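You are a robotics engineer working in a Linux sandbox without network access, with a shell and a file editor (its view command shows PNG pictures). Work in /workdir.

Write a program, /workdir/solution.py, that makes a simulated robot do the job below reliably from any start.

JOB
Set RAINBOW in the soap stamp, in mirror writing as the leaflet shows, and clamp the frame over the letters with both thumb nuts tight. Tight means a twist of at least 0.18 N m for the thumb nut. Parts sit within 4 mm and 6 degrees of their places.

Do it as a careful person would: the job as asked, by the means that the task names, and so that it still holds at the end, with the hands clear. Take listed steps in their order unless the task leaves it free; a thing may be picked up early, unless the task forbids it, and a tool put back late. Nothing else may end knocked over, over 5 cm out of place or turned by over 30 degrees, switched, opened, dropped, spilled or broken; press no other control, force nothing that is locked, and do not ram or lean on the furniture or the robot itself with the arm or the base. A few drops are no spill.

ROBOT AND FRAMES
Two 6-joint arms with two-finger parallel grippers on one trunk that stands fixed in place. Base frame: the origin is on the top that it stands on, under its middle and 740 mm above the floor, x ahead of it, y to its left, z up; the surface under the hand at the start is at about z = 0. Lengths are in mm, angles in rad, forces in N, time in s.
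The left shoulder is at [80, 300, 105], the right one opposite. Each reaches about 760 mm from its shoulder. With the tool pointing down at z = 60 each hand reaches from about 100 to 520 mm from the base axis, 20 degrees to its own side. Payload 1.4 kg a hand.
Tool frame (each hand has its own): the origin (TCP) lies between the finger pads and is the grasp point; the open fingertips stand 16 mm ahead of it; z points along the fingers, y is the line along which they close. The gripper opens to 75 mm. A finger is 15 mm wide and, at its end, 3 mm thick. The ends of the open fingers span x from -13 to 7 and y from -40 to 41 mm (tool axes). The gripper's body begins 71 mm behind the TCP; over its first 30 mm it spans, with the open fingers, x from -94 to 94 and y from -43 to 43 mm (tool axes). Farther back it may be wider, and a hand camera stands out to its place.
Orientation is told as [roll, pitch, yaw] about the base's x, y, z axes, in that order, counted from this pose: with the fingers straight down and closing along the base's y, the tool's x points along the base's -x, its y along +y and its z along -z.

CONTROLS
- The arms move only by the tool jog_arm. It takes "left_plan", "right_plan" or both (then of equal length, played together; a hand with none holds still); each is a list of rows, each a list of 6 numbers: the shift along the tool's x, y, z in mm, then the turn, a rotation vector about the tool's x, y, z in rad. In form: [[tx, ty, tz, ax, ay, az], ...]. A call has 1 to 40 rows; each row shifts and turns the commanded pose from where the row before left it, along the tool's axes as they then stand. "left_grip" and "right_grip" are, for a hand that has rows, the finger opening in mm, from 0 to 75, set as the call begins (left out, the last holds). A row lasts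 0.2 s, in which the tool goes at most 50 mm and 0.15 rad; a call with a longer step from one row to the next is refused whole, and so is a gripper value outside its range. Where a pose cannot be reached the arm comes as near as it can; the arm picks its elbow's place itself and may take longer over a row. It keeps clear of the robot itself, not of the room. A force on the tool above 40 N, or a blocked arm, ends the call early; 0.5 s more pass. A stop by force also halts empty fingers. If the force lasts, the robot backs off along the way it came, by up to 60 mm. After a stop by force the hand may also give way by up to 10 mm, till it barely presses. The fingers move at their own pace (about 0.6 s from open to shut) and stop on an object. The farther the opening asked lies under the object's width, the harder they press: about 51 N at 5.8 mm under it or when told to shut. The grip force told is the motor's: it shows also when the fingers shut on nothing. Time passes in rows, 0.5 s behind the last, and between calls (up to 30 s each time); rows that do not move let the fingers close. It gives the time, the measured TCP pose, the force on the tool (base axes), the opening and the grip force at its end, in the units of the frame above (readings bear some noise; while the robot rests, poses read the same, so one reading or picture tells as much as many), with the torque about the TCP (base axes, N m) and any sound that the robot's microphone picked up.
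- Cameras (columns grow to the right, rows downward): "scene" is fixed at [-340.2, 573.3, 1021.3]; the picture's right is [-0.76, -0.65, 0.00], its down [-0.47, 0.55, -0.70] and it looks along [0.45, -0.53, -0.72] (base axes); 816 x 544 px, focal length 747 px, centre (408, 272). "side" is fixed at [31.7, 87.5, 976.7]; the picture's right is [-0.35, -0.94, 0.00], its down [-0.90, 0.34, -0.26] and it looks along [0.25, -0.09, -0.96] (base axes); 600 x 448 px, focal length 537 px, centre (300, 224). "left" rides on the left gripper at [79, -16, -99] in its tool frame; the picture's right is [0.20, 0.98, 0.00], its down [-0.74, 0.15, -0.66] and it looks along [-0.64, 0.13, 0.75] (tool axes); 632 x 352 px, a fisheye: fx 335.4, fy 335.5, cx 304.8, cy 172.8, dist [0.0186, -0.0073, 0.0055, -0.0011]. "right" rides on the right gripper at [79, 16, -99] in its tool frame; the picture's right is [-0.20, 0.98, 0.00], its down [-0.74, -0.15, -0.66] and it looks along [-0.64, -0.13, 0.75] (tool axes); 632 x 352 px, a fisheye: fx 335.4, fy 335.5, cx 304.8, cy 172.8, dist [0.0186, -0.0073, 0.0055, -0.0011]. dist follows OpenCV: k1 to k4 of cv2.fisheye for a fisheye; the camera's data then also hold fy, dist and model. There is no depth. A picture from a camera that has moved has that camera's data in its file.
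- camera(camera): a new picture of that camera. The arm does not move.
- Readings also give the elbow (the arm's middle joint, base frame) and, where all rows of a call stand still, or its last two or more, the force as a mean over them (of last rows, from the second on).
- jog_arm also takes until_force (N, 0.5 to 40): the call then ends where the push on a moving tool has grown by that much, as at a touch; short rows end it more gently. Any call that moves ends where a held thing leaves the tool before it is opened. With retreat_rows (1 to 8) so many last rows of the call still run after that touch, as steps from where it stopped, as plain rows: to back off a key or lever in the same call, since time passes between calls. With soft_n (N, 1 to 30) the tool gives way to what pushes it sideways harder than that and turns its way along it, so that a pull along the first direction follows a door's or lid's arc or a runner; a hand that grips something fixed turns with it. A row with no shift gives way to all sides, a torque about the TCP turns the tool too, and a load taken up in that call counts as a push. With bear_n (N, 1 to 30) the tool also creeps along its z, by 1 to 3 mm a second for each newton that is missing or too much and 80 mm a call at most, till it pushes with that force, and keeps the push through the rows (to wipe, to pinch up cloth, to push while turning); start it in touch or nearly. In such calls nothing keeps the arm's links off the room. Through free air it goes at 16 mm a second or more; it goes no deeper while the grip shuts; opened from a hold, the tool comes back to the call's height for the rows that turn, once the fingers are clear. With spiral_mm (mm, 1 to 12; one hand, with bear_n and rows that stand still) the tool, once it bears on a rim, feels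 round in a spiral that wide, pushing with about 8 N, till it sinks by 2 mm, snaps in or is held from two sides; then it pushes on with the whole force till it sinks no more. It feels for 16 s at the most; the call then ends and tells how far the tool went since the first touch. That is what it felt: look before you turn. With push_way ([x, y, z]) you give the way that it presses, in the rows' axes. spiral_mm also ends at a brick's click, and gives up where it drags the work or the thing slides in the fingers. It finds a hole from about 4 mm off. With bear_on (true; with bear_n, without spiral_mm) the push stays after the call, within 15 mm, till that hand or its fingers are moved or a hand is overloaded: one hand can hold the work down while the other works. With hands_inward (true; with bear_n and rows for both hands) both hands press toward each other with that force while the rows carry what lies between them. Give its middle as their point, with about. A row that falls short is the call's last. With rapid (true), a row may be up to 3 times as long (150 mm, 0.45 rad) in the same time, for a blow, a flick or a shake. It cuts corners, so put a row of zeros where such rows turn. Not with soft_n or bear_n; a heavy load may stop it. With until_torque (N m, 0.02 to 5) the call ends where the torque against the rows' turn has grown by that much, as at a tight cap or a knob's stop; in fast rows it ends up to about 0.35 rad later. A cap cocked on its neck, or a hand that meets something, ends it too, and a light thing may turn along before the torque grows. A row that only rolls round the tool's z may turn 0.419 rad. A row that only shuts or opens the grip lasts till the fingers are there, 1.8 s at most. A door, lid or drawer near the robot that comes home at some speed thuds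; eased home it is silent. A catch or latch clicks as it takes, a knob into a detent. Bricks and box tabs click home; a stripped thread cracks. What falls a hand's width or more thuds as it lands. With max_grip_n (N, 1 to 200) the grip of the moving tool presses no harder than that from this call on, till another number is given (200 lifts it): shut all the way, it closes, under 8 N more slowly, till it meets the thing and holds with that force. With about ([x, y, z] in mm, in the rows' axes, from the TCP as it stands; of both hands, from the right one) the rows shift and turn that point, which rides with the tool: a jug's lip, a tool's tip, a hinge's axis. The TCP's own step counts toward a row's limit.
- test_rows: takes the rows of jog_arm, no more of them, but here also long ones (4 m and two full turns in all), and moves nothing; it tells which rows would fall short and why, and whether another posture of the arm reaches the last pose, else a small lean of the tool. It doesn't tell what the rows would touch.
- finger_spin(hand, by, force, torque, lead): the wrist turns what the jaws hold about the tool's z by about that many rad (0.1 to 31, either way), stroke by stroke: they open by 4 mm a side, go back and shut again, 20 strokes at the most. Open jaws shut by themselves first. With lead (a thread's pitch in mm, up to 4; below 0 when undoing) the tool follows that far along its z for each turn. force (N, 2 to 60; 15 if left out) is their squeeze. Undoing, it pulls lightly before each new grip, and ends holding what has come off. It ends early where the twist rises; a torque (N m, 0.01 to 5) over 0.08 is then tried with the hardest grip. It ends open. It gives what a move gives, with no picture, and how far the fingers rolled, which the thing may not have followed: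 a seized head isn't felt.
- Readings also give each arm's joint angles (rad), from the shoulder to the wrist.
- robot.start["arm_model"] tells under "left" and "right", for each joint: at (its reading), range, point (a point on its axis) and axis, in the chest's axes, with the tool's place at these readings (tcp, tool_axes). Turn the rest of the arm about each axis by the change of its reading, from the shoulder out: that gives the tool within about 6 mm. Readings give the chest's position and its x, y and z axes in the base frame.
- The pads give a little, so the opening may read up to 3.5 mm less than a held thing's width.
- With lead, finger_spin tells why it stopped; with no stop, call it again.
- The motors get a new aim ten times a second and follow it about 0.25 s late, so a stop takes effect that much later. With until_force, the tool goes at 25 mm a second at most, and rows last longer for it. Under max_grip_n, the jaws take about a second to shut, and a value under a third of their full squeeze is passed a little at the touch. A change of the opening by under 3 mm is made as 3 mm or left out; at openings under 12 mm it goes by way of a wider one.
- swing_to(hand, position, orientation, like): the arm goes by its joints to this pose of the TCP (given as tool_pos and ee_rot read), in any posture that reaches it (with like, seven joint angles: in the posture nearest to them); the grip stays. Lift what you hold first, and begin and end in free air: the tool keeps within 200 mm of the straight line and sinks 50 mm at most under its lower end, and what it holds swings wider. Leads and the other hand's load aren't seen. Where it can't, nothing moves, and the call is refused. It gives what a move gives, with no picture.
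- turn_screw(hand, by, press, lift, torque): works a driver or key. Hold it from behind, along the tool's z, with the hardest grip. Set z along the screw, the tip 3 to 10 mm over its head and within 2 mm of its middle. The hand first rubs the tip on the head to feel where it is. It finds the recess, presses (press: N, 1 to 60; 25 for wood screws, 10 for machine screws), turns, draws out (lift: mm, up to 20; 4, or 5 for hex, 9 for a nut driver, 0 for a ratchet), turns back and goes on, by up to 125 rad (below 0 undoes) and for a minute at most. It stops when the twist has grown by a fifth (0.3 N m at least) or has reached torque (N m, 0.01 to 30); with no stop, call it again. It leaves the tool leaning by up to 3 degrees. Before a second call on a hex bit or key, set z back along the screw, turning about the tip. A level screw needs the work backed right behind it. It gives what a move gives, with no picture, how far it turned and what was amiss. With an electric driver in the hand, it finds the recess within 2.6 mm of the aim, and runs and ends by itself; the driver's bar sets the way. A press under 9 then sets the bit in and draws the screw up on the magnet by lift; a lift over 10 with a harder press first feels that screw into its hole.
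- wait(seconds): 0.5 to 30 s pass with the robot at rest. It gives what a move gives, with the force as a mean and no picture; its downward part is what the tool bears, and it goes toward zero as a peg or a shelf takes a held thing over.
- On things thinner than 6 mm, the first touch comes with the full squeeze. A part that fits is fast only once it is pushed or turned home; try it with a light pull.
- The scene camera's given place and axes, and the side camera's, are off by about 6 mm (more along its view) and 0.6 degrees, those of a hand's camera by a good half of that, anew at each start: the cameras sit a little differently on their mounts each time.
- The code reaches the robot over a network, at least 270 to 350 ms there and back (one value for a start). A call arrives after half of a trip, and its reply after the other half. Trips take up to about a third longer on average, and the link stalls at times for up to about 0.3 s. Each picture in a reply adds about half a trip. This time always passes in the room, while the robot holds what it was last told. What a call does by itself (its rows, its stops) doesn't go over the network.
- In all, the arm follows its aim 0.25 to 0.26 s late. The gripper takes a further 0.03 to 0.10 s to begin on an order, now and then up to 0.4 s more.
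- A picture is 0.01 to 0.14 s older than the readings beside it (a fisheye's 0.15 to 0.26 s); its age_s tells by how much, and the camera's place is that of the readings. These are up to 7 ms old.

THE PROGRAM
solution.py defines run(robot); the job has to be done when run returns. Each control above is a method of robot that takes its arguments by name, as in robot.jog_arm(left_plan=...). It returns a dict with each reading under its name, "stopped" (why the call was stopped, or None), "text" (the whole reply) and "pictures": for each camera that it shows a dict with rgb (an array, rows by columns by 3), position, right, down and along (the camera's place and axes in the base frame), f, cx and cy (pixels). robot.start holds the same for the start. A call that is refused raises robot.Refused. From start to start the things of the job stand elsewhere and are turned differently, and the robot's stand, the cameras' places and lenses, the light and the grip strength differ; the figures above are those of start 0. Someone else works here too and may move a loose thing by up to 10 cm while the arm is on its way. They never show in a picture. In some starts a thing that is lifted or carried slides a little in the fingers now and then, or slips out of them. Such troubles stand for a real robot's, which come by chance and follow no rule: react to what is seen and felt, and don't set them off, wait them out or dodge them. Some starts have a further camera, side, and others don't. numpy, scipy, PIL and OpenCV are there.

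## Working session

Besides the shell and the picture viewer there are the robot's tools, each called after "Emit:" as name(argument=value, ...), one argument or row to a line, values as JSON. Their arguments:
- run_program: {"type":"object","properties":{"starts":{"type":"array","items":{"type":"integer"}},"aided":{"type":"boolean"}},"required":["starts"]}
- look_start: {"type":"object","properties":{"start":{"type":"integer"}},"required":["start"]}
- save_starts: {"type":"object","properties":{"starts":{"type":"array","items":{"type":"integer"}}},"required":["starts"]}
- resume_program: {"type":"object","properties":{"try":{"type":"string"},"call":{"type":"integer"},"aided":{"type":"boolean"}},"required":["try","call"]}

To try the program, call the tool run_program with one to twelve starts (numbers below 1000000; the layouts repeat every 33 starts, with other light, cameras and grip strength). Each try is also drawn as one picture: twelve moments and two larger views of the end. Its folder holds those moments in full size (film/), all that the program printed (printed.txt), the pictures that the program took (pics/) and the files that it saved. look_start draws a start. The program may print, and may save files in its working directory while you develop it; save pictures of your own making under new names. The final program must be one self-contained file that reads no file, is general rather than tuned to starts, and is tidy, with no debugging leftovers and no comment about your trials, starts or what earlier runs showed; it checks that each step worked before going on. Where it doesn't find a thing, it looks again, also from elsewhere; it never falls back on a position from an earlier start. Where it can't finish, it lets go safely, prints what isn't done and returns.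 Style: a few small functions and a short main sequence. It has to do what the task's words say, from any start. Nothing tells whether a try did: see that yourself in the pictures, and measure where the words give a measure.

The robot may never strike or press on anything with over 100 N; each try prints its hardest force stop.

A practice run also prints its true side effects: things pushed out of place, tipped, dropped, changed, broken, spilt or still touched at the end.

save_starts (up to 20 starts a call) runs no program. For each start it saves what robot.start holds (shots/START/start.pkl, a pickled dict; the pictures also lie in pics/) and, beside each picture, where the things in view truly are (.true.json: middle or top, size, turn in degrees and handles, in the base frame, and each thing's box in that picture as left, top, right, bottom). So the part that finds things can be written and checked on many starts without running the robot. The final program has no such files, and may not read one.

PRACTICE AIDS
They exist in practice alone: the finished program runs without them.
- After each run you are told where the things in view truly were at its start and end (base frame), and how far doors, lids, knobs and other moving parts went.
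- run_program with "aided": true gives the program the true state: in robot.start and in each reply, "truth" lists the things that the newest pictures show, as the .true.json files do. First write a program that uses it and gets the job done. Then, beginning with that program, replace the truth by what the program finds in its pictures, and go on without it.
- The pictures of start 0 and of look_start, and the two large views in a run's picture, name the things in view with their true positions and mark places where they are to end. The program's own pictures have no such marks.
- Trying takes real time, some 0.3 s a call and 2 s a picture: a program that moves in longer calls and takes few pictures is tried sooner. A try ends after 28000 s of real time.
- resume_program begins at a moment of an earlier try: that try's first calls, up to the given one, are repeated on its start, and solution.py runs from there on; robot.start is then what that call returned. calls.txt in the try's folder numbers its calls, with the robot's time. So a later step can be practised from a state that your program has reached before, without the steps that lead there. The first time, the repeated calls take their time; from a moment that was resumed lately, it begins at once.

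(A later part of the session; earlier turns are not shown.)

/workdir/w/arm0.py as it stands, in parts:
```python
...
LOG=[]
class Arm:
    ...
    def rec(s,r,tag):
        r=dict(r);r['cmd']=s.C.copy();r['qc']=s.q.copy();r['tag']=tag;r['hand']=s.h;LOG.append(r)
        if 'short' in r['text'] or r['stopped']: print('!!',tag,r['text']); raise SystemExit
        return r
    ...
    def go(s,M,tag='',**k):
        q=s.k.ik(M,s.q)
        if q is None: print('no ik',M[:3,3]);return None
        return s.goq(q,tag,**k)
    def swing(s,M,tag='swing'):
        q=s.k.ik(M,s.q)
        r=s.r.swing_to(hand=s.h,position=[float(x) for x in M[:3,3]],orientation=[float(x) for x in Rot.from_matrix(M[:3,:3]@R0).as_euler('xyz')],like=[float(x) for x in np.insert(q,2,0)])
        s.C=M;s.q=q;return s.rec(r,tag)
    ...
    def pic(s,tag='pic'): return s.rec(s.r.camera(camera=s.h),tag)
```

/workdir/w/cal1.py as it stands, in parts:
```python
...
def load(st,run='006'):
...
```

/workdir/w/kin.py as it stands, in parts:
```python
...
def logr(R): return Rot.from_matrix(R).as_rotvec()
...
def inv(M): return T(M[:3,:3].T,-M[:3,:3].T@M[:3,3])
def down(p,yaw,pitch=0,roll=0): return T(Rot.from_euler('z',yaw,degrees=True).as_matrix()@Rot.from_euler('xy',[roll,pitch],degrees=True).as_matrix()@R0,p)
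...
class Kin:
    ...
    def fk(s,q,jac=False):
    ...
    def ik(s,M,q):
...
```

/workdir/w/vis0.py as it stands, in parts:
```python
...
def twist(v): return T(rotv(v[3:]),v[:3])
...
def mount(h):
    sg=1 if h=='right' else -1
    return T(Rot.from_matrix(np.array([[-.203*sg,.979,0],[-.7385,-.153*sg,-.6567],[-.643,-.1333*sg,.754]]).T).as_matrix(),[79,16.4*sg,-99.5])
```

View /workdir/w/a.png

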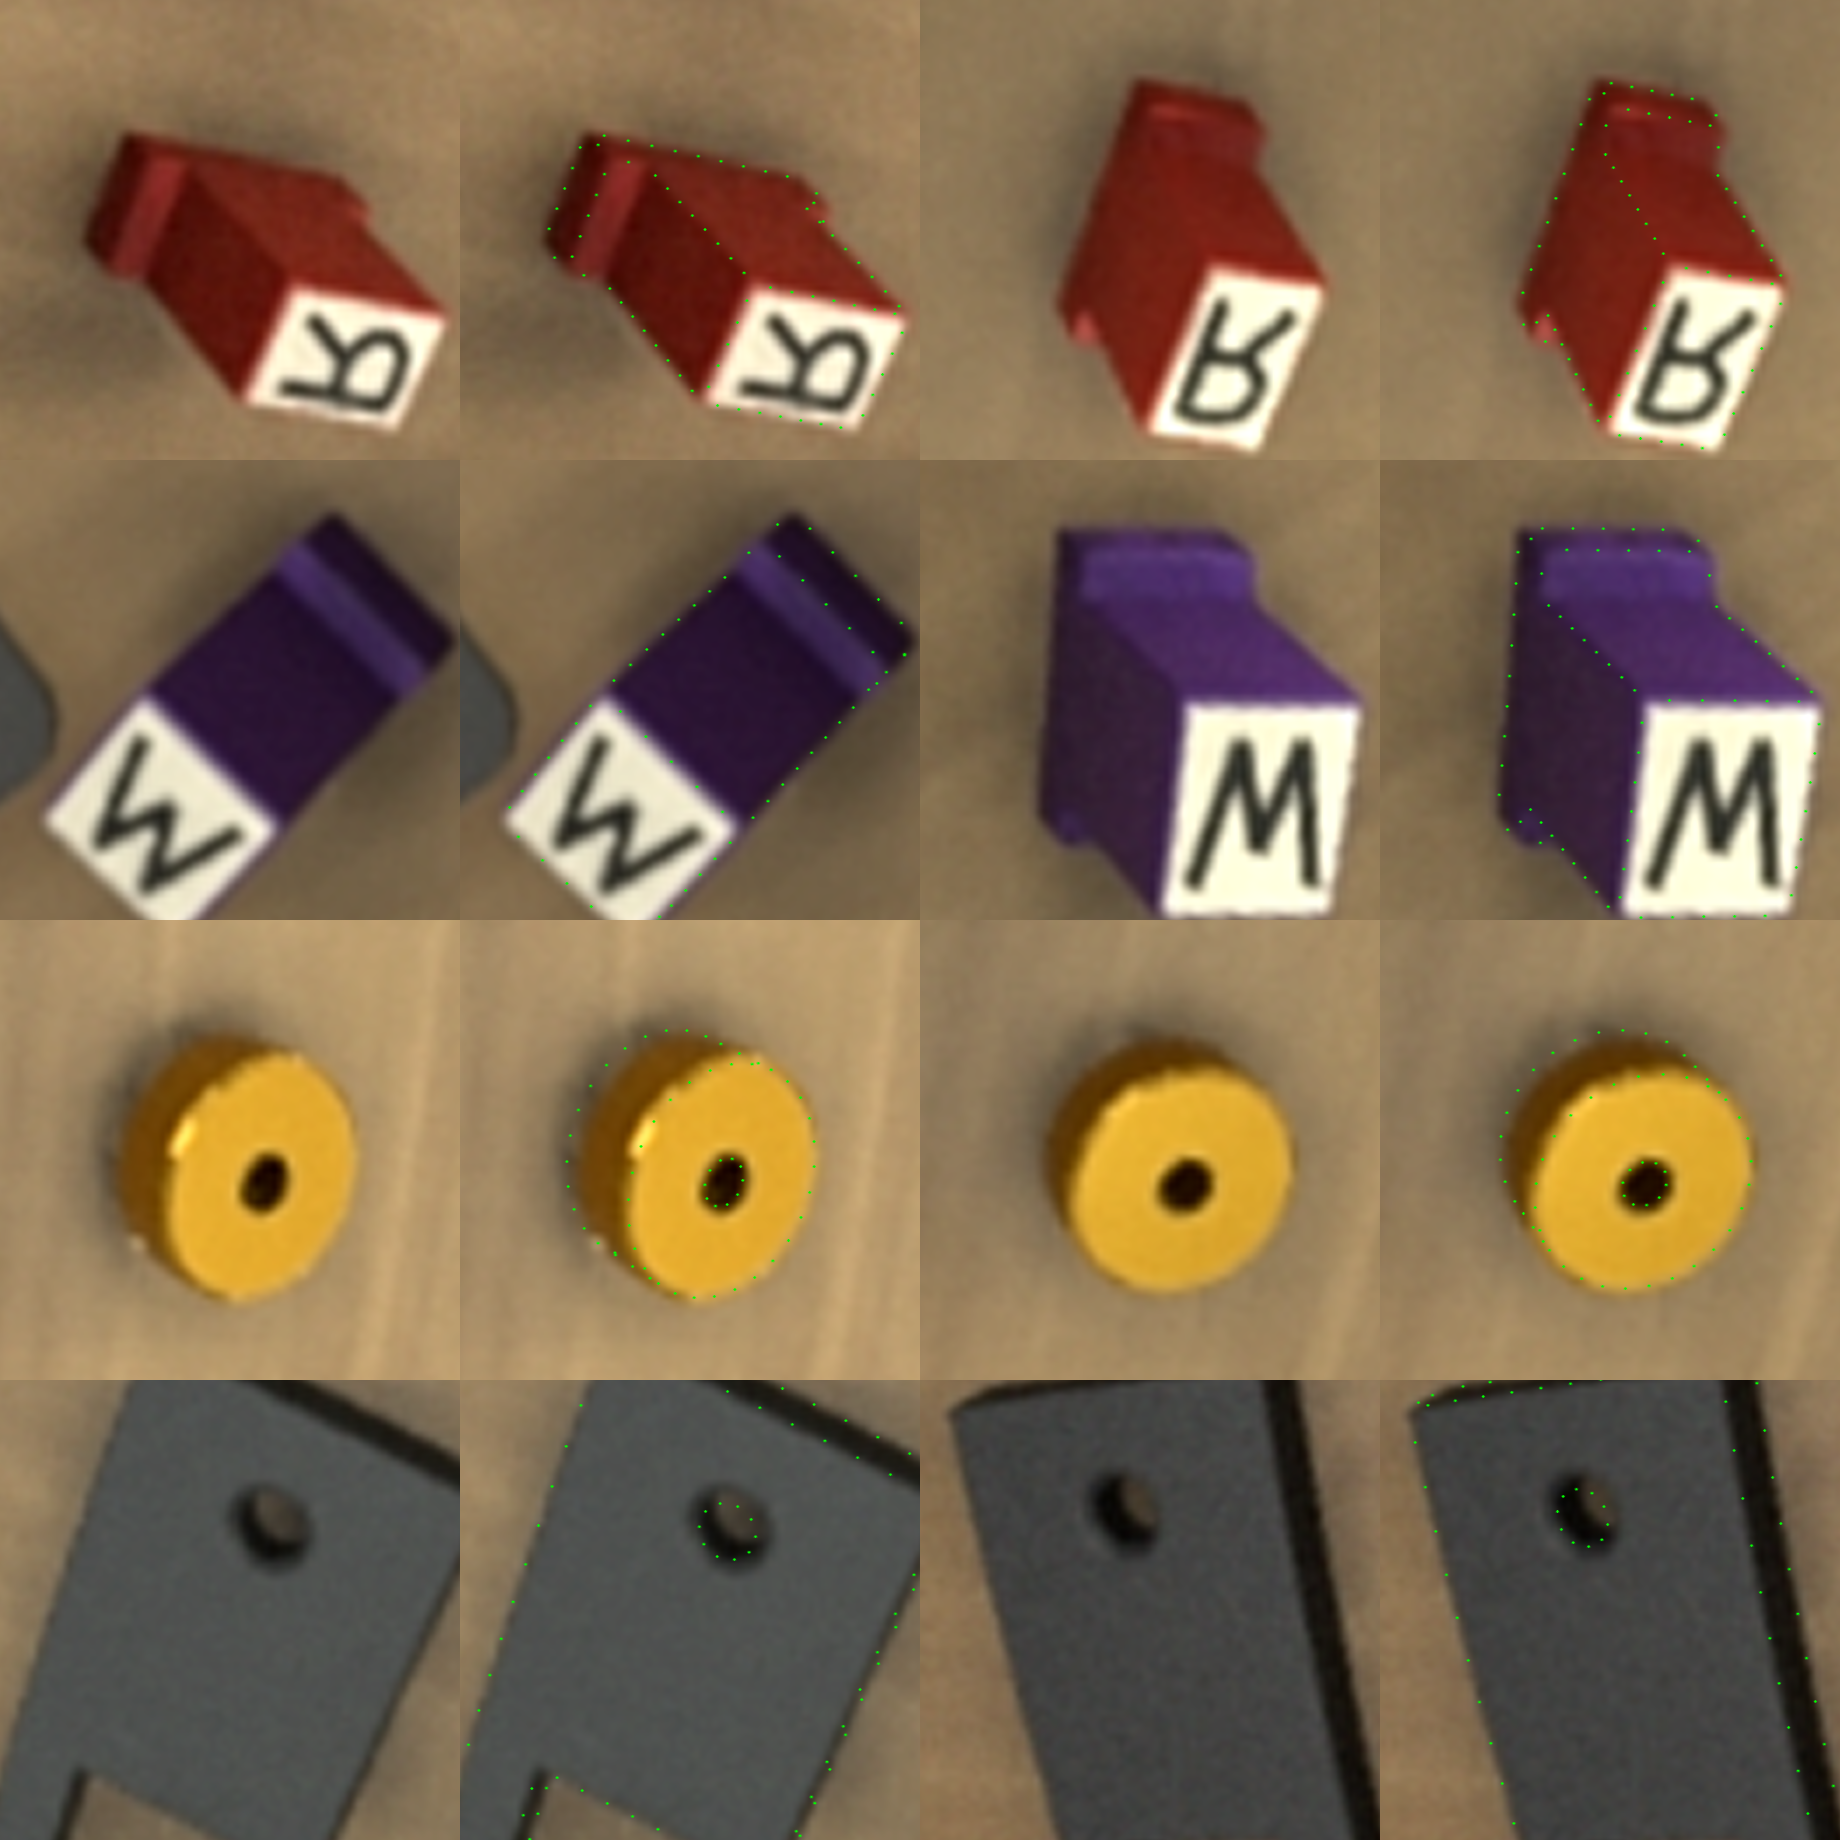

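```bash
cd /workdir/w; cat > cal4.py <<'E'
from cal1 import *
from scipy.optimize import least_squares
V,OB,g=pickle.load(open('V3.pkl','rb'))
KS={h:Kin(pickle.load(open('/workdir/shots/0/start.pkl','rb')),h) for h in ('left','right')}
for v in V: v.C[2,3]+=1.2
for mode in ('off','off+back','off+back+base'):
 print(mode)
 for st in (3,10,14,18):
  for h in ('right','left'):
    W=[v for v in V if v.st==st and v.hand==h and v.q_>.68];k=KS[h]
    def pred(x,v):
        s=np.tanh((v.r['qc']-v.q)/.006)
        return (twist(x[18:24]) if 'base' in mode else np.eye(4))@k.fk(v.q+x[:6]+(x[12:18]*s if 'back' in mode else 0))@mount(h)@twist(x[6:12])
    def res(x):
        o=[]
        for v in W:
            D=inv(v.C)@pred(x,v);o.append(np.r_[D[:3,3]/1,logr(D[:3,:3])/.005])
        return np.r_[np.ravel(o),x[:6]/.05,x[6:9]/3,x[9:12]/.005,x[12:18]/.02,x[18:21]/3,x[21:24]/.01]
    r=least_squares(res,np.zeros(24),loss='soft_l1')
    print(st,h[0],len(W),np.degrees(r.x[:6]).round(1),r.x[6:9].round(1),np.degrees(r.x[9:12]).round(1),'bk',np.degrees(r.x[12:18]).round(1),r.x[18:21].round(1),np.sqrt((r.fun[:-24].reshape(-1,6)**2).mean(0)).round(1))
    if mode=='off' and st==10:
        for v in W:
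            qt=k.ik(v.C@inv(mount(h)@twist(r.x[6:12])),v.q)
            if qt is not None: print('    ',v.q.round(2),np.degrees(v.r['qc']-v.q).round(1),np.degrees(qt-v.q).round(1))
E
time python3 cal4.py
```

```text
off
3 r 16 [ 2.8 -2.6  4.  -5.4 -0.   5.9] [ 3.2  3.  -1.5] [-0.3  0.1  0.1] bk [0. 0. 0. 0. 0. 0.] [0. 0. 0.] [1.2 2.2 2.4 0.9 0.8 1.1]
3 l 29 [-0.5  1.2 -0.6  1.4  1.  -2.4] [ 3.2  2.2 -8.2] [-0.2 -0.1 -0.1] bk [0. 0. 0. 0. 0. 0.] [0. 0. 0.] [0.8 0.9 0.6 0.7 0.3 0.7]
10 r 20 [-1.2  1.9 -1.6  3.2  2.2 -2.8] [-2.4  2.1 -2.9] [0.2 0.3 0.3] bk [0. 0. 0. 0. 0. 0.] [0. 0. 0.] [1.  1.3 1.  0.7 0.8 0.7]
     [1.13 0.42 1.42 1.41 1.53 1.8 ] [ 0.1  1.  -0.5  0.6  0.6  0.9] [-1.2  2.  -2.2  3.6  2.5 -2.7]
     [1.2  0.43 1.43 1.41 1.67 1.61] [ 0.2  0.5  0.5 -1.   1.  -1.3] [-1.2  2.  -1.9  3.5  2.4 -2.5]
     [1.09 0.05 1.93 1.22 1.68 1.34] [-0.6 -1.5  1.1 -1.2  0.8 -1.3] [-1.3  2.  -1.4  2.9  2.1 -3.1]
     [1.11 0.16 1.71 1.21 1.5  1.19] [ 0.4  1.  -1.4  1.4 -0.9 -0.8] [-1.3  1.8 -1.7  3.5  2.4 -2.8]
     [1.04 0.24 1.71 1.23 1.46 0.94] [-0.4  1.3 -1.6  1.4 -1.  -0.9] [-0.9  2.2 -2.2  3.7  2.5 -2.6]
     [1.04 0.17 1.8  1.3  1.51 0.89] [-0.1 -0.8  0.4  1.1  1.2 -0.9] [-1.1  2.1 -1.9  3.1  2.3 -2.7]
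     [ 0.98 -0.18  2.07  1.18  1.52  0.38] [-0.6 -1.   1.  -1.3  0.1 -0.9] [-1.5  2.2 -1.2  3.   2.  -3.3]
     [ 1.01 -0.1   2.07  1.16  1.57  0.28] [ 0.   0.7 -0.1 -1.   1.  -1.1] [-1.7  2.  -1.4  2.9  2.1 -3.1]
     [1.05 0.22 1.71 1.3  1.6  0.08] [-0.   1.2 -1.2  1.   1.  -1.2] [-1.2  2.  -2.   3.4  2.2 -2.5]
     [ 1.04  0.22  1.71  1.3   1.6  -0.04] [-0.4  0.7  0.5 -0.8  0.1 -0.8] [-0.9  2.1 -2.1  3.5  2.3 -2.5]
     [ 1.05  0.    1.99  1.01  1.58 -0.08] [-0.1 -0.9  0.5 -1.2 -1.2 -1. ] [-1.3  2.1 -1.5  3.4  2.1 -3. ]
     [ 1.    0.2   1.81  1.2   1.53 -0.26] [-0.6  1.1 -1.4  1.5 -1.1 -1.2] [-0.9  2.  -2.1  3.6  2.5 -2.6]
     [ 1.05 -0.2   2.16  0.97  1.6  -0.33] [ 0.2 -0.5  0.4 -1.   1.2 -0.9] [-1.9  2.  -1.   2.9  1.6 -3.3]
     [ 1.   -0.02  1.93  1.17  1.58 -0.48] [-0.4  1.1 -1.4  1.  -0.6 -0.9] [-1.1  1.9 -1.5  3.1  2.3 -2.9]
     [ 0.83 -0.28  2.08  1.18  1.5  -0.64] [-0.2 -0.7  0.6 -0.1 -1.  -0.9] [-1.3  2.2 -1.3  3.   2.  -3.2]
     [ 0.88 -0.2   2.04  1.18  1.52 -0.73] [ 0.5  1.1 -1.6  0.3  1.  -1.1] [-1.6  2.  -1.3  3.1  1.8 -3. ]
     [ 1.03  0.13  1.82  1.19  1.56 -0.75] [ 0.3  0.8 -1.   0.9  1.2 -0.9] [-1.3  1.7 -1.6  3.2  2.3 -2.6]
     [ 0.89 -0.15  2.05  1.14  1.56 -0.98] [-0.7 -1.1  1.  -1.2  0.8 -1. ] [-1.2  2.1 -1.4  3.1  1.9 -3. ]
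     [ 1.14  0.21  1.74  1.23  1.68 -0.98] [ 0.   1.1 -1.3  1.2  1.   0.6] [-1.3  1.7 -1.5  3.2  2.4 -2.8]
     [ 0.8   0.2   1.76  1.28  1.46 -1.35] [-0.2 -1.1  0.4  1.  -1.2 -0.8] [-0.8  2.4 -2.5  3.6  2.5 -2.6]
10 l 29 [ 0.2 -0.3  1.7 -0.7  1.6  5.9] [-0.   0.4 -7.3] [-0.1  0.2  0.1] bk [0. 0. 0. 0. 0. 0.] [0. 0. 0.] [0.6 1.1 1.1 0.7 0.3 0.8]
     [1.25 0.15 1.76 1.16 1.71 1.94] [ 0.1  0.9 -0.9 -0.8  0.9  0.7] [ 0.  -0.5  1.9 -0.6  1.2  5.4]
     [1.25 0.6  1.17 1.38 1.68 1.82] [ 0.3  1.7 -1.9  1.3 -0.9 -1. ] [ 0.1 -0.6  2.6 -1.5  1.7  5.9]
     [1.26 0.64 1.07 1.48 1.68 1.67] [ 0.1  1.2 -0.8  0.7 -0.9 -1.3] [ 0.1 -0.6  2.7 -1.6  1.7  6. ]
     [1.16 0.31 1.65 1.22 1.65 1.52] [-0.6 -1.9  1.5 -1.4 -1.2 -1.2] [ 0.3 -0.3  1.7 -0.7  1.6  5.7]
     [1.16 0.32 1.57 1.22 1.55 1.44] [ 0.1  1.1 -0.9 -0.8 -1.1 -1. ] [ 0.1 -0.5  1.9 -0.7  1.6  5.8]
     [1.12 0.61 1.2  1.34 1.52 1.14] [-0.5  1.8 -2.1  1.4 -1.2 -1.2] [ 0.4 -0.3  1.9 -1.1  1.7  5.9]
     [1.18 0.22 1.73 1.19 1.55 1.09] [ 0.1 -1.5  1.  -1.1  1.  -1.2] [ 0.1 -0.2  1.5 -0.4  1.4  5.8]
     [1.26 0.31 1.45 1.32 1.61 0.93] [ 0.3  1.1 -1.1  0.7  1.2 -1.1] [ 0.2 -0.4  1.9 -0.8  1.2  5.9]
     [1.17 0.11 1.88 1.04 1.61 0.66] [-0.4 -1.3  0.8 -1.1  0.1 -1. ] [ 0.5 -0.1  1.4 -0.3  1.6  5.9]
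     [1.2  0.35 1.48 1.27 1.59 0.61] [ 0.5  0.9 -0.9  0.6 -1.  -0.8] [ 0.2 -0.4  1.9 -0.9  1.8  6. ]
     [1.27 0.18 1.73 1.11 1.65 0.55] [ 0.5 -1.2  0.7 -1.   1.1 -1.1] [ 0.1 -0.   1.5 -0.3  1.3  5.8]
     [1.12 0.37 1.52 1.22 1.56 0.33] [-0.3  1.7 -1.8  1.2 -0.9 -0.9] [ 0.4 -0.5  1.8 -0.9  1.8  5.9]
     [1.07 0.34 1.51 1.39 1.47 0.21] [-0.5 -1.2  0.5  0.7 -0.9 -1.1] [ 0.5 -0.3  1.5 -0.9  1.8  6.2]
     [1.12 0.63 1.14 1.46 1.49 0.22] [ 0.4  1.4 -1.2  0.8  1.1  0.8] [ 0.  -0.5  2.2 -1.3  1.5  5.9]
     [1.21 0.35 1.52 1.22 1.58 0.27] [ 0.6 -1.7  0.9 -1.1  1.4  0.9] [ 0.2 -0.2  1.7 -0.6  1.5  5.8]
     [1.22 0.41 1.37 1.44 1.66 0.15] [ 0.5  1.1 -1.5  1.3  1.1 -1. ] [ 0.2 -0.5  2.  -1.1  1.4  6.2]
     [ 1.22  0.47  1.3   1.43  1.66 -0.02] [ 0.5  1.  -1.  -1.1  0.7 -0.9] [ 0.2 -0.5  2.1 -0.7  1.5  6.1]
     [ 1.    0.18  1.68  1.17  1.4  -0.34] [-0.2 -1.4  1.2 -1.5 -0.9 -0.9] [ 0.5 -0.3  1.3 -0.3  1.8  5.8]
     [ 1.01  0.18  1.72  1.14  1.4  -0.34] [ 0.5  0.3  0.7 -0.9  0.4 -1. ] [ 0.1 -0.3  1.2 -0.3  1.7  5.8]
     [ 1.11  0.4   1.43  1.4   1.55 -0.28] [ 0.2  1.2 -1.4  1.2  1.   0.6] [ 0.1 -0.4  1.7 -0.8  1.4  5.9]
     [ 1.21  0.64  1.15  1.4   1.62 -0.19] [ 0.4  1.4 -1.4 -0.4  1.2  0.8] [ 0.1 -0.3  2.  -0.8  1.5  5.9]
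     [ 1.03  0.36  1.51  1.36  1.48 -0.47] [-0.6 -1.5  0.7 -0.8 -1.1 -1.2] [ 0.4 -0.3  1.4 -0.5  1.7  5.9]
     [ 1.1   0.51  1.27  1.45  1.5  -0.43] [ 0.5  1.2 -1.3  0.9  1.1  0.9] [ 0.1 -0.4  1.7 -0.9  1.5  6. ]
     [ 0.86  0.11  1.72  1.28  1.39 -0.79] [-0.4 -1.6  1.2 -1.3 -1.1 -0.9] [ 0.4 -0.3  1.  -0.2  1.7  5.8]
     [ 1.25  0.61  1.17  1.39  1.68 -0.62] [ 0.5  1.8 -2.1  1.4  1.3  1. ] [ 0.1 -0.4  2.3 -1.2  1.6  5.9]
     [ 1.01  0.42  1.34  1.4   1.48 -0.9 ] [-0.3 -1.6  0.5  1.1 -1.  -0.7] [ 0.4 -0.1  1.1 -0.4  1.7  5.9]
     [ 1.21  0.42  1.52  1.27  1.67 -0.8 ] [ 0.6 -0.7  1.1 -1.1  1.   0.9] [-0.  -0.2  1.7 -0.6  1.5  5.7]
     [ 0.76  0.04  1.81  1.25  1.39 -1.24] [-0.4 -1.1  0.4 -0.3 -1.1 -1. ] [ 0.2 -0.8  1.3 -0.4  1.6  5.7]
     [ 0.96  0.12  1.77  1.18  1.44 -1.25] [ 0.1  1.  -1.6 -0.8  0.9 -1.1] [ 0.  -0.6  1.4 -0.4  1.4  5.7]
14 r 17 [-1.1  1.5 -0.3  1.8  1.4 -2.6] [4.3 2.6 6.1] [-0.1  0.1  0. ] bk [0. 0. 0. 0. 0. 0.] [0. 0. 0.] [0.8 1.1 0.8 0.7 0.7 0.7]
14 l 29 [ 1.4 -0.3  0.3 -1.3  1.9  3.1] [ 2.   3.5 -2.5] [-0.1  0.2  0.1] bk [0. 0. 0. 0. 0. 0.] [0. 0. 0.] [1.2 0.8 0.9 0.7 0.6 0.8]
18 r 20 [-0.   0.9 -0.3  0.2  1.2 -3.1] [ 2.3  1.3 -0.3] [0.  0.2 0.1] bk [0. 0. 0. 0. 0. 0.] [0. 0. 0.] [0.7 0.8 0.5 0.5 0.5 0.6]
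18 l 29 [ 1.7 -0.4  1.2 -2.5  0.4  0.5] [ 1.8  1.7 -1.6] [-0.1  0.2  0.1] bk [0. 0. 0. 0. 0. 0.] [0. 0. 0.] [1.4 1.  1.6 0.8 0.6 1. ]
off+back
3 r 16 [ 2.9 -2.8  3.6 -4.8  0.1  5.8] [3.2 2.1 0.3] [-0.3  0.2  0.1] bk [-0.1  0.1 -0.2 -0.4 -0.2 -0.1] [0. 0. 0.] [1.2 2.1 2.  0.9 0.6 0.9]
3 l 29 [-0.4  1.2 -0.5  1.2  1.  -2.4] [ 3.3  2.5 -8.8] [-0.1 -0.  -0. ] bk [-0.2 -0.1 -0.  -0.1 -0.1 -0.1] [0. 0. 0.] [0.5 0.6 0.3 0.5 0.3 0.3]
10 r 20 [-1.2  2.  -1.5  3.1  2.2 -2.8] [-2.6  2.4 -3.3] [0.2 0.3 0.3] bk [-0.2 -0.2 -0.  -0.  -0.1  0. ] [0. 0. 0.] [0.8 1.3 0.9 0.6 0.7 0.5]
10 l 29 [ 0.2 -0.3  1.7 -0.8  1.6  5.9] [-0.1  0.5 -7.4] [-0.   0.2  0.1] bk [-0.2 -0.  -0.1 -0.2 -0.2 -0. ] [0. 0. 0.] [0.4 0.8 0.9 0.6 0.4 0.5]
14 r 17 [-1.2  1.4 -0.1  1.6  1.4 -2.7] [4.6 3.3 5.8] [-0.1  0.2  0.1] bk [-0.2 -0.2 -0.  -0.1 -0.1 -0.1] [0. 0. 0.] [0.8 1.  0.7 0.4 0.6 0.4]
14 l 29 [ 1.5 -0.3  0.3 -1.3  1.9  3.1] [ 2.   3.5 -2.5] [-0.1  0.2  0.1] bk [-0.2 -0.  -0.1 -0.2 -0.2 -0.1] [0. 0. 0.] [0.7 0.6 0.7 0.4 0.4 0.5]
18 r 20 [-0.   1.  -0.3  0.2  1.2 -3.1] [ 2.2  1.4 -0.6] [-0.   0.2  0.1] bk [-0.2 -0.1 -0.  -0.1 -0.1 -0. ] [0. 0. 0.] [0.4 0.5 0.3 0.3 0.3 0.3]
18 l 29 [ 1.8 -0.4  1.3 -2.6  0.4  0.5] [ 2.   1.9 -1.8] [-0.   0.3  0.1] bk [-0.2  0.  -0.1 -0.2 -0.2 -0.1] [0. 0. 0.] [1.  0.8 1.3 0.6 0.5 0.9]
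off+back+base
3 r 16 [ 2.1  0.7  0.3 -4.7 -0.9  3.1] [1.7 2.3 1.2] [-0.3  0.1  0. ] bk [-0.2 -0.  -0.1 -0.2 -0.2 -0.1] [-7.9 -4.4 -0.3] [0.3 0.4 0.3 0.3 0.2 0.4]
3 l 29 [-0.7  0.7  0.6  0.7  0.3 -2.3] [ 3.3  1.9 -8.7] [-0.1 -0.  -0.1] bk [-0.2 -0.1 -0.  -0.1 -0.2 -0.1] [ 2.7 -0.3 -0.2] [0.4 0.4 0.3 0.4 0.3 0.2]
10 r 20 [-0.6  0.8 -0.2  3.3  2.  -1.2] [-1.7  2.8 -4. ] [0.3 0.4 0.4] bk [-0.2 -0.   0.  -0.1 -0.1 -0. ] [ 7.  -0.  -1.8] [0.5 0.4 0.3 0.3 0.4 0.4]
10 l 29 [-0.1  0.8  1.  -1.   0.5  5.7] [-0.3  0.4 -6.9] [0.  0.2 0.1] bk [-0.2 -0.1 -0.1 -0.2 -0.2 -0.1] [1.5 5.4 0.1] [0.4 0.4 0.3 0.4 0.2 0.2]
14 r 17 [-0.7  0.3  1.1  1.6  1.2 -1.4] [5.2 3.7 4.9] [-0.1  0.2  0.1] bk [-0.2 -0.1 -0.  -0.2 -0.1 -0.1] [ 5.6 -0.2 -1.2] [0.4 0.2 0.3 0.3 0.3 0.2]
14 l 29 [ 0.9 -0.2  0.2 -1.8  1.3  2.1] [ 2.5  3.1 -1.9] [-0.1  0.2  0. ] bk [-0.2 -0.1 -0.  -0.2 -0.2 -0.1] [-2.5  1.  -0.3] [0.4 0.4 0.4 0.3 0.3 0.2]
18 r 20 [-0.3  0.4  0.4  0.1  0.9 -3.1] [ 2.   1.7 -1. ] [-0.   0.2  0.1] bk [-0.2 -0.1 -0.  -0.1 -0.1 -0. ] [ 1.2  1.6 -1. ] [0.3 0.2 0.2 0.3 0.2 0.2]
18 l 29 [ 0.9  1.1  0.1 -2.8 -0.8 -1.2] [ 2.5  2.3 -1.3] [0.1 0.2 0.1] bk [-0.2 -0.  -0.  -0.1 -0.2 -0.1] [-3.6  2.1  0.1] [0.4 0.4 0.3 0.3 0.3 0.2]
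real	1m30.207s
user	1m29.883s
sys	0m0.464s
```

```bash
cd /workdir; cat w/kin.py w/arm0.py > solution.py; cat >> solution.py <<'E'
def run(robot):
  try:
    a=Arm(robot,'right');b=Arm(robot,'left')
    a.swing(down([300,-250,120],0));b.swing(down([300,280,120],0))
    b.go(down([250,100,150],-90,-45),'go',still=4,left_grip=75)
    for yaw,g in ((0,30),(45,30),(90,30),(135,30),(160,75),(90,75),(0,75),(-45,30),(-45,0),(0,0)):
        if a.go(down([250,-90,120],yaw),'go',still=5,right_grip=g) is None: continue
        b.pic('other');a.pic('own')
        if yaw in (0,90): a.rec(robot.camera(camera='scene'),'scene');a.rec(robot.camera(camera='side'),'side')
  finally:
    pickle.dump(LOG,open('log.pkl','wb'))
E
```

```text
(no output)
```

Emit:
run_program(
  starts=[10],
  aided=true,
)

```text
start 10: the program ran to its end; ended at 58 s after 43 calls; force stops 0; side effects: none; picture: runs/007_start10/film.png
truly, at the start (base frame, mm): red letter block middle [367.0, 99.0, 15.0], turned 170.0 degrees; orange letter block middle [381.0, -264.0, 15.0], turned -123.0 degrees; yellow letter block middle [83.0, 146.0, 15.0], turned 173.0 degrees; green letter block middle [386.0, -108.0, 15.0], turned -72.0 degrees; teal letter block middle [155.0, -110.0, 15.0], turned 76.0 degrees; blue letter block middle [418.0, 135.0, 15.0], turned -173.0 degrees; purple letter block middle [250.0, 141.0, 15.0], turned -125.0 degrees; clamp frame middle [290.0, -212.0, 4.0], turned 0.0 degrees; thumb nut middle [382.0, 8.0, 6.0], turned -34.0 degrees; thumb nut middle [151.0, 257.0, 6.0], turned -10.0 degrees; red soap arch middle [298.0, -342.0, 27.0], turned -86.0 degrees; green soap arch middle [213.0, -358.0, 17.0], turned -94.0 degrees; yellow soap arch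 middle [355.0, -500.0, 20.0], turned -93.0 degrees; rainbow leaflet middle [529.0, -500.0, 133.0], turned -90.0 degrees; rainbow mould middle [240.0, -500.0, 20.0], turned -90.0 degrees; letter rack middle [315.0, -40.0, 6.0], turned -90.0 degrees
truly, at the end (base frame, mm): red letter block middle [367.0, 99.0, 15.0], turned 170.0 degrees; orange letter block middle [381.0, -264.0, 15.0], turned -123.0 degrees; yellow letter block middle [83.0, 146.0, 15.0], turned 173.0 degrees; green letter block middle [386.0, -108.0, 15.0], turned -72.0 degrees; teal letter block middle [155.0, -110.0, 15.0], turned 76.0 degrees; blue letter block middle [418.0, 135.0, 15.0], turned -173.0 degrees; purple letter block middle [250.0, 141.0, 15.0], turned -125.0 degrees; clamp frame middle [290.0, -212.0, 4.0], turned 0.0 degrees; thumb nut middle [382.0, 8.0, 6.0], turned -34.0 degrees; thumb nut middle [151.0, 257.0, 6.0], turned -10.0 degrees; soap stamp body middle [217.0, -40.0, 20.0], turned -90.0 degrees; letter rack middle [315.0, -40.0, 6.0], turned -90.0 degrees; red soap arch middle [298.0, -342.0, 27.0], turned -86.0 degrees; green soap arch middle [213.0, -358.0, 17.0], turned -94.0 degrees; stamp leaflet middle [553.0, -19.0, 133.0], turned -93.0 degrees; rainbow mould middle [240.0, -500.0, 20.0], turned -90.0 degrees
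```

```bash
cd /workdir; ls; ls w runs; cat w/kin.py; cat w/arm0.py
```

```text
pics
runs
shots
solution.py
start0
w
runs:
003_start11
004_start0
005_start0
005_start3
006_start10
006_start14
006_start18
006_start3
007_start10

w:
V.pkl
V2.pkl
V3.pkl
a.png
arm0.py
b.png
cal1.py
cal2.py
cal3.py
cal4.py
crop.py
kin.py
lib0.py
m1.png
m2.png
mont.py
t.py
vis0.py
import numpy as np
from scipy.spatial.transform import Rotation as Rot
R0=np.diag([-1.,1,-1])
J6=[0,1,3,4,5,6]
def rotv(v):
    v=np.asarray(v,float);a=np.sqrt(v@v)
    if a<1e-12: return np.eye(3)
    k=v/a;K=np.array([[0,-k[2],k[1]],[k[2],0,-k[0]],[-k[1],k[0],0]])
    return np.eye(3)+np.sin(a)*K+(1-np.cos(a))*K@K
def logr(R): return Rot.from_matrix(R).as_rotvec()
def T(R=np.eye(3),p=(0,0,0)):
    M=np.eye(4);M[:3,:3]=R;M[:3,3]=p;return M
def inv(M): return T(M[:3,:3].T,-M[:3,:3].T@M[:3,3])
def down(p,yaw,pitch=0,roll=0): return T(Rot.from_euler('z',yaw,degrees=True).as_matrix()@Rot.from_euler('xy',[roll,pitch],degrees=True).as_matrix()@R0,p)
def rd(r,h): return T(Rot.from_euler('xyz',r[h+'_ee_rot']).as_matrix()@R0,r[h+'_tool_pos'])
class Kin:
    def __init__(s,start,h):
        m=start['arm_model'][h];c=np.array([0,0,105.])
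        s.at=np.array(m['at'])[J6];s.lim=np.array(m['range'])[J6]
        s.pt=np.array(m['point'])[J6]+c;s.ax=np.array(m['axis'])[J6];s.ax/=np.linalg.norm(s.ax,axis=1)[:,None]
        s.T0=T(Rot.from_matrix(np.array(m['tool_axes']).T).as_matrix(),np.array(m['tcp'])+c)
    def fk(s,q,jac=False):
        M=np.eye(4);P=[];A=[]
        for p,a,d in zip(s.pt,s.ax,q-s.at):
            P.append(M[:3,:3]@p+M[:3,3]);A.append(M[:3,:3]@a)
            R=rotv(a*d);M=M@T(R,p-R@p)
        M=M@s.T0
        if not jac: return M
        A=np.array(A);P=np.array(P)
        return M,np.vstack([np.cross(A,M[:3,3]-P).T,A.T]),P,A
    def ik(s,M,q):
        q=np.array(q,float)
        for i in range(60):
            C,J,_,_=s.fk(q,True)
            e=np.r_[M[:3,3]-C[:3,3],200*logr(M[:3,:3]@C[:3,:3].T)];J[3:]*=200
            if e@e<1e-6: return q if ((q>s.lim[:,0]+.02)&(q<s.lim[:,1]-.02)).all() else None
            d=np.linalg.solve(J.T@J+10*np.eye(6),J.T@e);q+=d*min(1,.4/np.abs(d).max())
        return None
import pickle,time
LOG=[]
class Arm:
    def __init__(s,robot,h):
        s.r=robot;s.h=h;s.k=Kin(robot.start,h);s.C=rd(robot.start,h);s.q=s.k.ik(s.C,s.k.at)
    def rec(s,r,tag):
        r=dict(r);r['cmd']=s.C.copy();r['qc']=s.q.copy();r['tag']=tag;r['hand']=s.h;LOG.append(r)
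        if 'short' in r['text'] or r['stopped']: print('!!',tag,r['text']); raise SystemExit
        return r
    def goq(s,q,tag='',still=0,step=25,**k):
        M=s.k.fk(q);n=int(max(1,np.ceil(np.linalg.norm(M[:3,3]-s.C[:3,3])/step),np.ceil(np.abs(q-s.q).sum()/.13)))
        rows=[];C=s.C
        for i in range(1,n+1):
            N=s.k.fk(s.q+(q-s.q)*i/n);D=inv(C)@N;rows.append([float(x) for x in np.r_[D[:3,3],logr(D[:3,:3])]]);C=N
        rows=rows+[[0]*6]*still
        for i in range(0,len(rows),40): r=s.r.jog_arm(**{s.h+'_plan':rows[i:i+40]},**k)
        s.C=M;s.q=np.array(q)
        return s.rec(r,tag)
    def go(s,M,tag='',**k):
        q=s.k.ik(M,s.q)
        if q is None: print('no ik',M[:3,3]);return None
        return s.goq(q,tag,**k)
    def swing(s,M,tag='swing'):
        q=s.k.ik(M,s.q)
        r=s.r.swing_to(hand=s.h,position=[float(x) for x in M[:3,3]],orientation=[float(x) for x in Rot.from_matrix(M[:3,:3]@R0).as_euler('xyz')],like=[float(x) for x in np.insert(q,2,0)])
        s.C=M;s.q=q;return s.rec(r,tag)
    def wait(s,t,tag='wait'): return s.rec(s.r.wait(seconds=t),tag)
    def pic(s,tag='pic'): return s.rec(s.r.camera(camera=s.h),tag)
```

```bash
cd /workdir; cat w/vis0.py; cat w/lib0.py; cat w/crop.py w/mont.py
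```

```text
from lib0 import *
from scipy.spatial import ConvexHull
def xf(M,P): return P@M[:3,:3].T+M[:3,3]
def twist(v): return T(rotv(v[3:]),v[:3])
def flat(x,y,yaw,z=0): return T(rotv([0,0,yaw]),[x,y,z])
class View:
    def __init__(s,p):
        s.rgb=p['rgb'].astype(np.float32);s.h,s.w=s.rgb.shape[:2]
        s.pose=T(Rot.from_matrix(np.array([p['right'],p['down'],p['along']]).T).as_matrix(),p['position'])
        s.f=np.array([p['f'],p.get('fy',p['f'])]);s.c=np.array([p['cx'],p['cy']]);s.k=p.get('dist')
    def proj(s,P):
        if s.k is None: return P[...,:2]/np.maximum(P[...,2:],1e-3)*s.f+s.c
        r=np.hypot(P[...,0],P[...,1])+1e-9;t=np.arctan2(r,P[...,2]);u=t*t;k=s.k
        return P[...,:2]*(t*(1+u*(k[0]+u*(k[1]+u*(k[2]+u*k[3]))))/r)[...,None]*s.f+s.c
    def rays(s,px):
        d=(np.asarray(px,float)-s.c)/s.f;r=np.hypot(d[...,0],d[...,1])+1e-9
        if s.k is None: t=np.arctan(r)
        else:
            t=r.copy();k=s.k
            for _ in range(5): u=t*t;t=r/(1+u*(k[0]+u*(k[1]+u*(k[2]+u*k[3]))))
        return np.concatenate([d*(np.sin(t)/r)[...,None],np.cos(t)[...,None]],-1)
    def at(s,px,img=None):
        px=px.astype(np.float32);sh=px.shape[:-1];px=px.reshape(len(px),-1,2)
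        o=cv2.remap(s.rgb if img is None else img,px[...,0],px[...,1],cv2.INTER_LINEAR,borderMode=cv2.BORDER_REPLICATE)
        return o.reshape(sh+(-1,))
def boxv(x0,x1,y0,y1,z0,z1): return np.array([[x,y,z] for x in (x0,x1) for y in (y0,y1) for z in (z0,z1)],float)
def cylv(x,y,r,z0,z1,n=16):
    a=np.arange(n)*2*np.pi/n
    return np.array([[x+r*np.cos(t),y+r*np.sin(t),z] for t in a for z in (z0,z1)])
def planes(V): return np.unique(ConvexHull(V).equations.round(5),axis=0)
def blocked(P,eye,pl,grow):
    a=P@pl[:,:3].T+pl[:,3]-grow;b=pl[:,:3]@eye+pl[:,3]-grow
    with np.errstate(all='ignore'): t=a/(a-b)
    lo=np.where((a>0)&(b<=0),t,0).max(1);hi=np.where((a<=0)&(b>0),t,1).min(1)
    return (lo<hi)&~((a>0)&(b>0)).any(1)
def line(a,b,n):
    a=np.array(a,float);b=np.array(b,float);u=(np.arange(n)+.75)/(n+.5)
    return np.c_[a+u[:,None]*(b-a),np.tile((b-a)/np.linalg.norm(b-a),(n,1))]
def rect(hx,hy,z,nx,ny,cx=0,cy=0):
    c=[(cx-hx,cy-hy,z),(cx+hx,cy-hy,z),(cx+hx,cy+hy,z),(cx-hx,cy+hy,z)]
    return [line(c[i],c[(i+1)%4],(nx,ny)[i%2]) for i in range(4)]
def ring(x,y,r,z,n):
    a=np.arange(n)*2*np.pi/n
    return np.c_[x+r*np.cos(a),y+r*np.sin(a),0*a+z,-np.sin(a),np.cos(a),0*a]
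def sides(x,y,r,z0,z1,eye,n):
    d=eye[:2]-[x,y];a=np.arctan2(d[1],d[0]);b=np.arccos(min(.99,r/np.hypot(*d)))
    return [line((x+r*np.cos(t),y+r*np.sin(t),z0),(x+r*np.cos(t),y+r*np.sin(t),z1),n) for t in (a-b,a+b)]
MIX=np.array([[.58,.58,.58],[1.4,-1.4,0],[.8,.8,-1.6]],np.float32)
def profile(v,px,nrm,reach,along=1.5):
    o=np.arange(-reach-1,reach+1.01,.5);tg=nrm[:,::-1]*[1,-1]
    G=px[:,None,None]+o[None,:,None,None]*nrm[:,None,None]+np.array([-1,0,1])[None,None,:,None]*along*tg[:,None,None]
    I=v.at(G).mean(2)@MIX.T
    D=I[:,3:-1]-I[:,1:-3]+.5*(I[:,4:]-I[:,:-4])
    return o[2:-2],np.sqrt((D*D).sum(-1))/np.sqrt(I[:,2:-2,0]+30)
def screen(v,Pc,Tc):
    px=v.proj(Pc);t=v.proj(Pc+.1*Tc)-px;l=np.linalg.norm(t,axis=1)+1e-9
    return px,np.c_[-t[:,1],t[:,0]]/l[:,None],l
def peaks(o,S,sig):
    pk=np.zeros_like(S);pk[:,1:-1]=np.where((S[:,1:-1]>=S[:,:-2])&(S[:,1:-1]>S[:,2:]),S[:,1:-1],0)
    sc=np.minimum(pk,3+.2*pk)*np.exp(-.5*(o/sig)**2);i=np.clip(sc.argmax(1),1,len(o)-2);r=np.arange(len(S))
    a,b,c=S[r,i-1],S[r,i],S[r,i+1]
    return o[i]+.25*np.clip((a-c)/(a-2*b+c-1e-9),-1,1),np.where(sc[r,i]>0,b,0)
def draw(v,pts,g=1.5,s=2,roi=None):
    im=cv2.resize(bgr(v.rgb,g),None,fx=s,fy=s,interpolation=cv2.INTER_CUBIC)
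    for P,c in pts:
        for p in P:
            if np.abs(p).max()<3000: cv2.circle(im,(int(((p[0]+.5)*s-.5)*16),int(((p[1]+.5)*s-.5)*16)),12,c,-1,cv2.LINE_AA,4)
    if roi is not None: im=im[int(roi[1]*s):int(roi[3]*s),int(roi[0]*s):int(roi[2]*s)]
    return im
def mount(h):
    sg=1 if h=='right' else -1
    return T(Rot.from_matrix(np.array([[-.203*sg,.979,0],[-.7385,-.153*sg,-.6567],[-.643,-.1333*sg,.754]]).T).as_matrix(),[79,16.4*sg,-99.5])
import sys;sys.path.insert(0,'/workdir/w')
from kin import *
import pickle,cv2
np.set_printoptions(linewidth=200,suppress=True)
def bgr(im,g=1.0): return np.clip(im[...,::-1].astype(float)*g,0,255).astype(np.uint8)
def grid(ims,cols,out=None):
    ims=list(ims);H=max(i.shape[0] for i in ims);W=max(i.shape[1] for i in ims)
    ims=[cv2.copyMakeBorder(i,0,H-i.shape[0],0,W-i.shape[1],0) for i in ims]
    while len(ims)%cols: ims.append(np.zeros_like(ims[0]))
    g=np.vstack([np.hstack(ims[i:i+cols]) for i in range(0,len(ims),cols)])
    if out: cv2.imwrite(out,g)
    return g
import sys,cv2
# crop.py in out x0 y0 x1 y1 scale
im=cv2.imread(sys.argv[1]); x0,y0,x1,y1=map(int,sys.argv[3:7]); s=float(sys.argv[7])
cv2.imwrite(sys.argv[2],cv2.resize(im[y0:y1,x0:x1],None,fx=s,fy=s,interpolation=cv2.INTER_CUBIC))
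import sys,cv2,numpy as np,os
# mont.py out cols scale files...
out,cols,s=sys.argv[1],int(sys.argv[2]),float(sys.argv[3])
ims=[]
for f in sys.argv[4:]:
    im=cv2.imread(f); im=cv2.resize(im,None,fx=s,fy=s,interpolation=cv2.INTER_CUBIC if s>=1 else cv2.INTER_AREA)
    cv2.putText(im,os.path.basename(f)[:-4],(4,14),0,0.5,(0,255,255),1); ims.append(im)
H=max(i.shape[0] for i in ims);W=max(i.shape[1] for i in ims)
ims=[cv2.copyMakeBorder(i,0,H-i.shape[0],0,W-i.shape[1],0) for i in ims]
while len(ims)%cols: ims.append(np.zeros_like(ims[0]))
cv2.imwrite(out,np.vstack([np.hstack(ims[i:i+cols]) for i in range(0,len(ims),cols)]))
```

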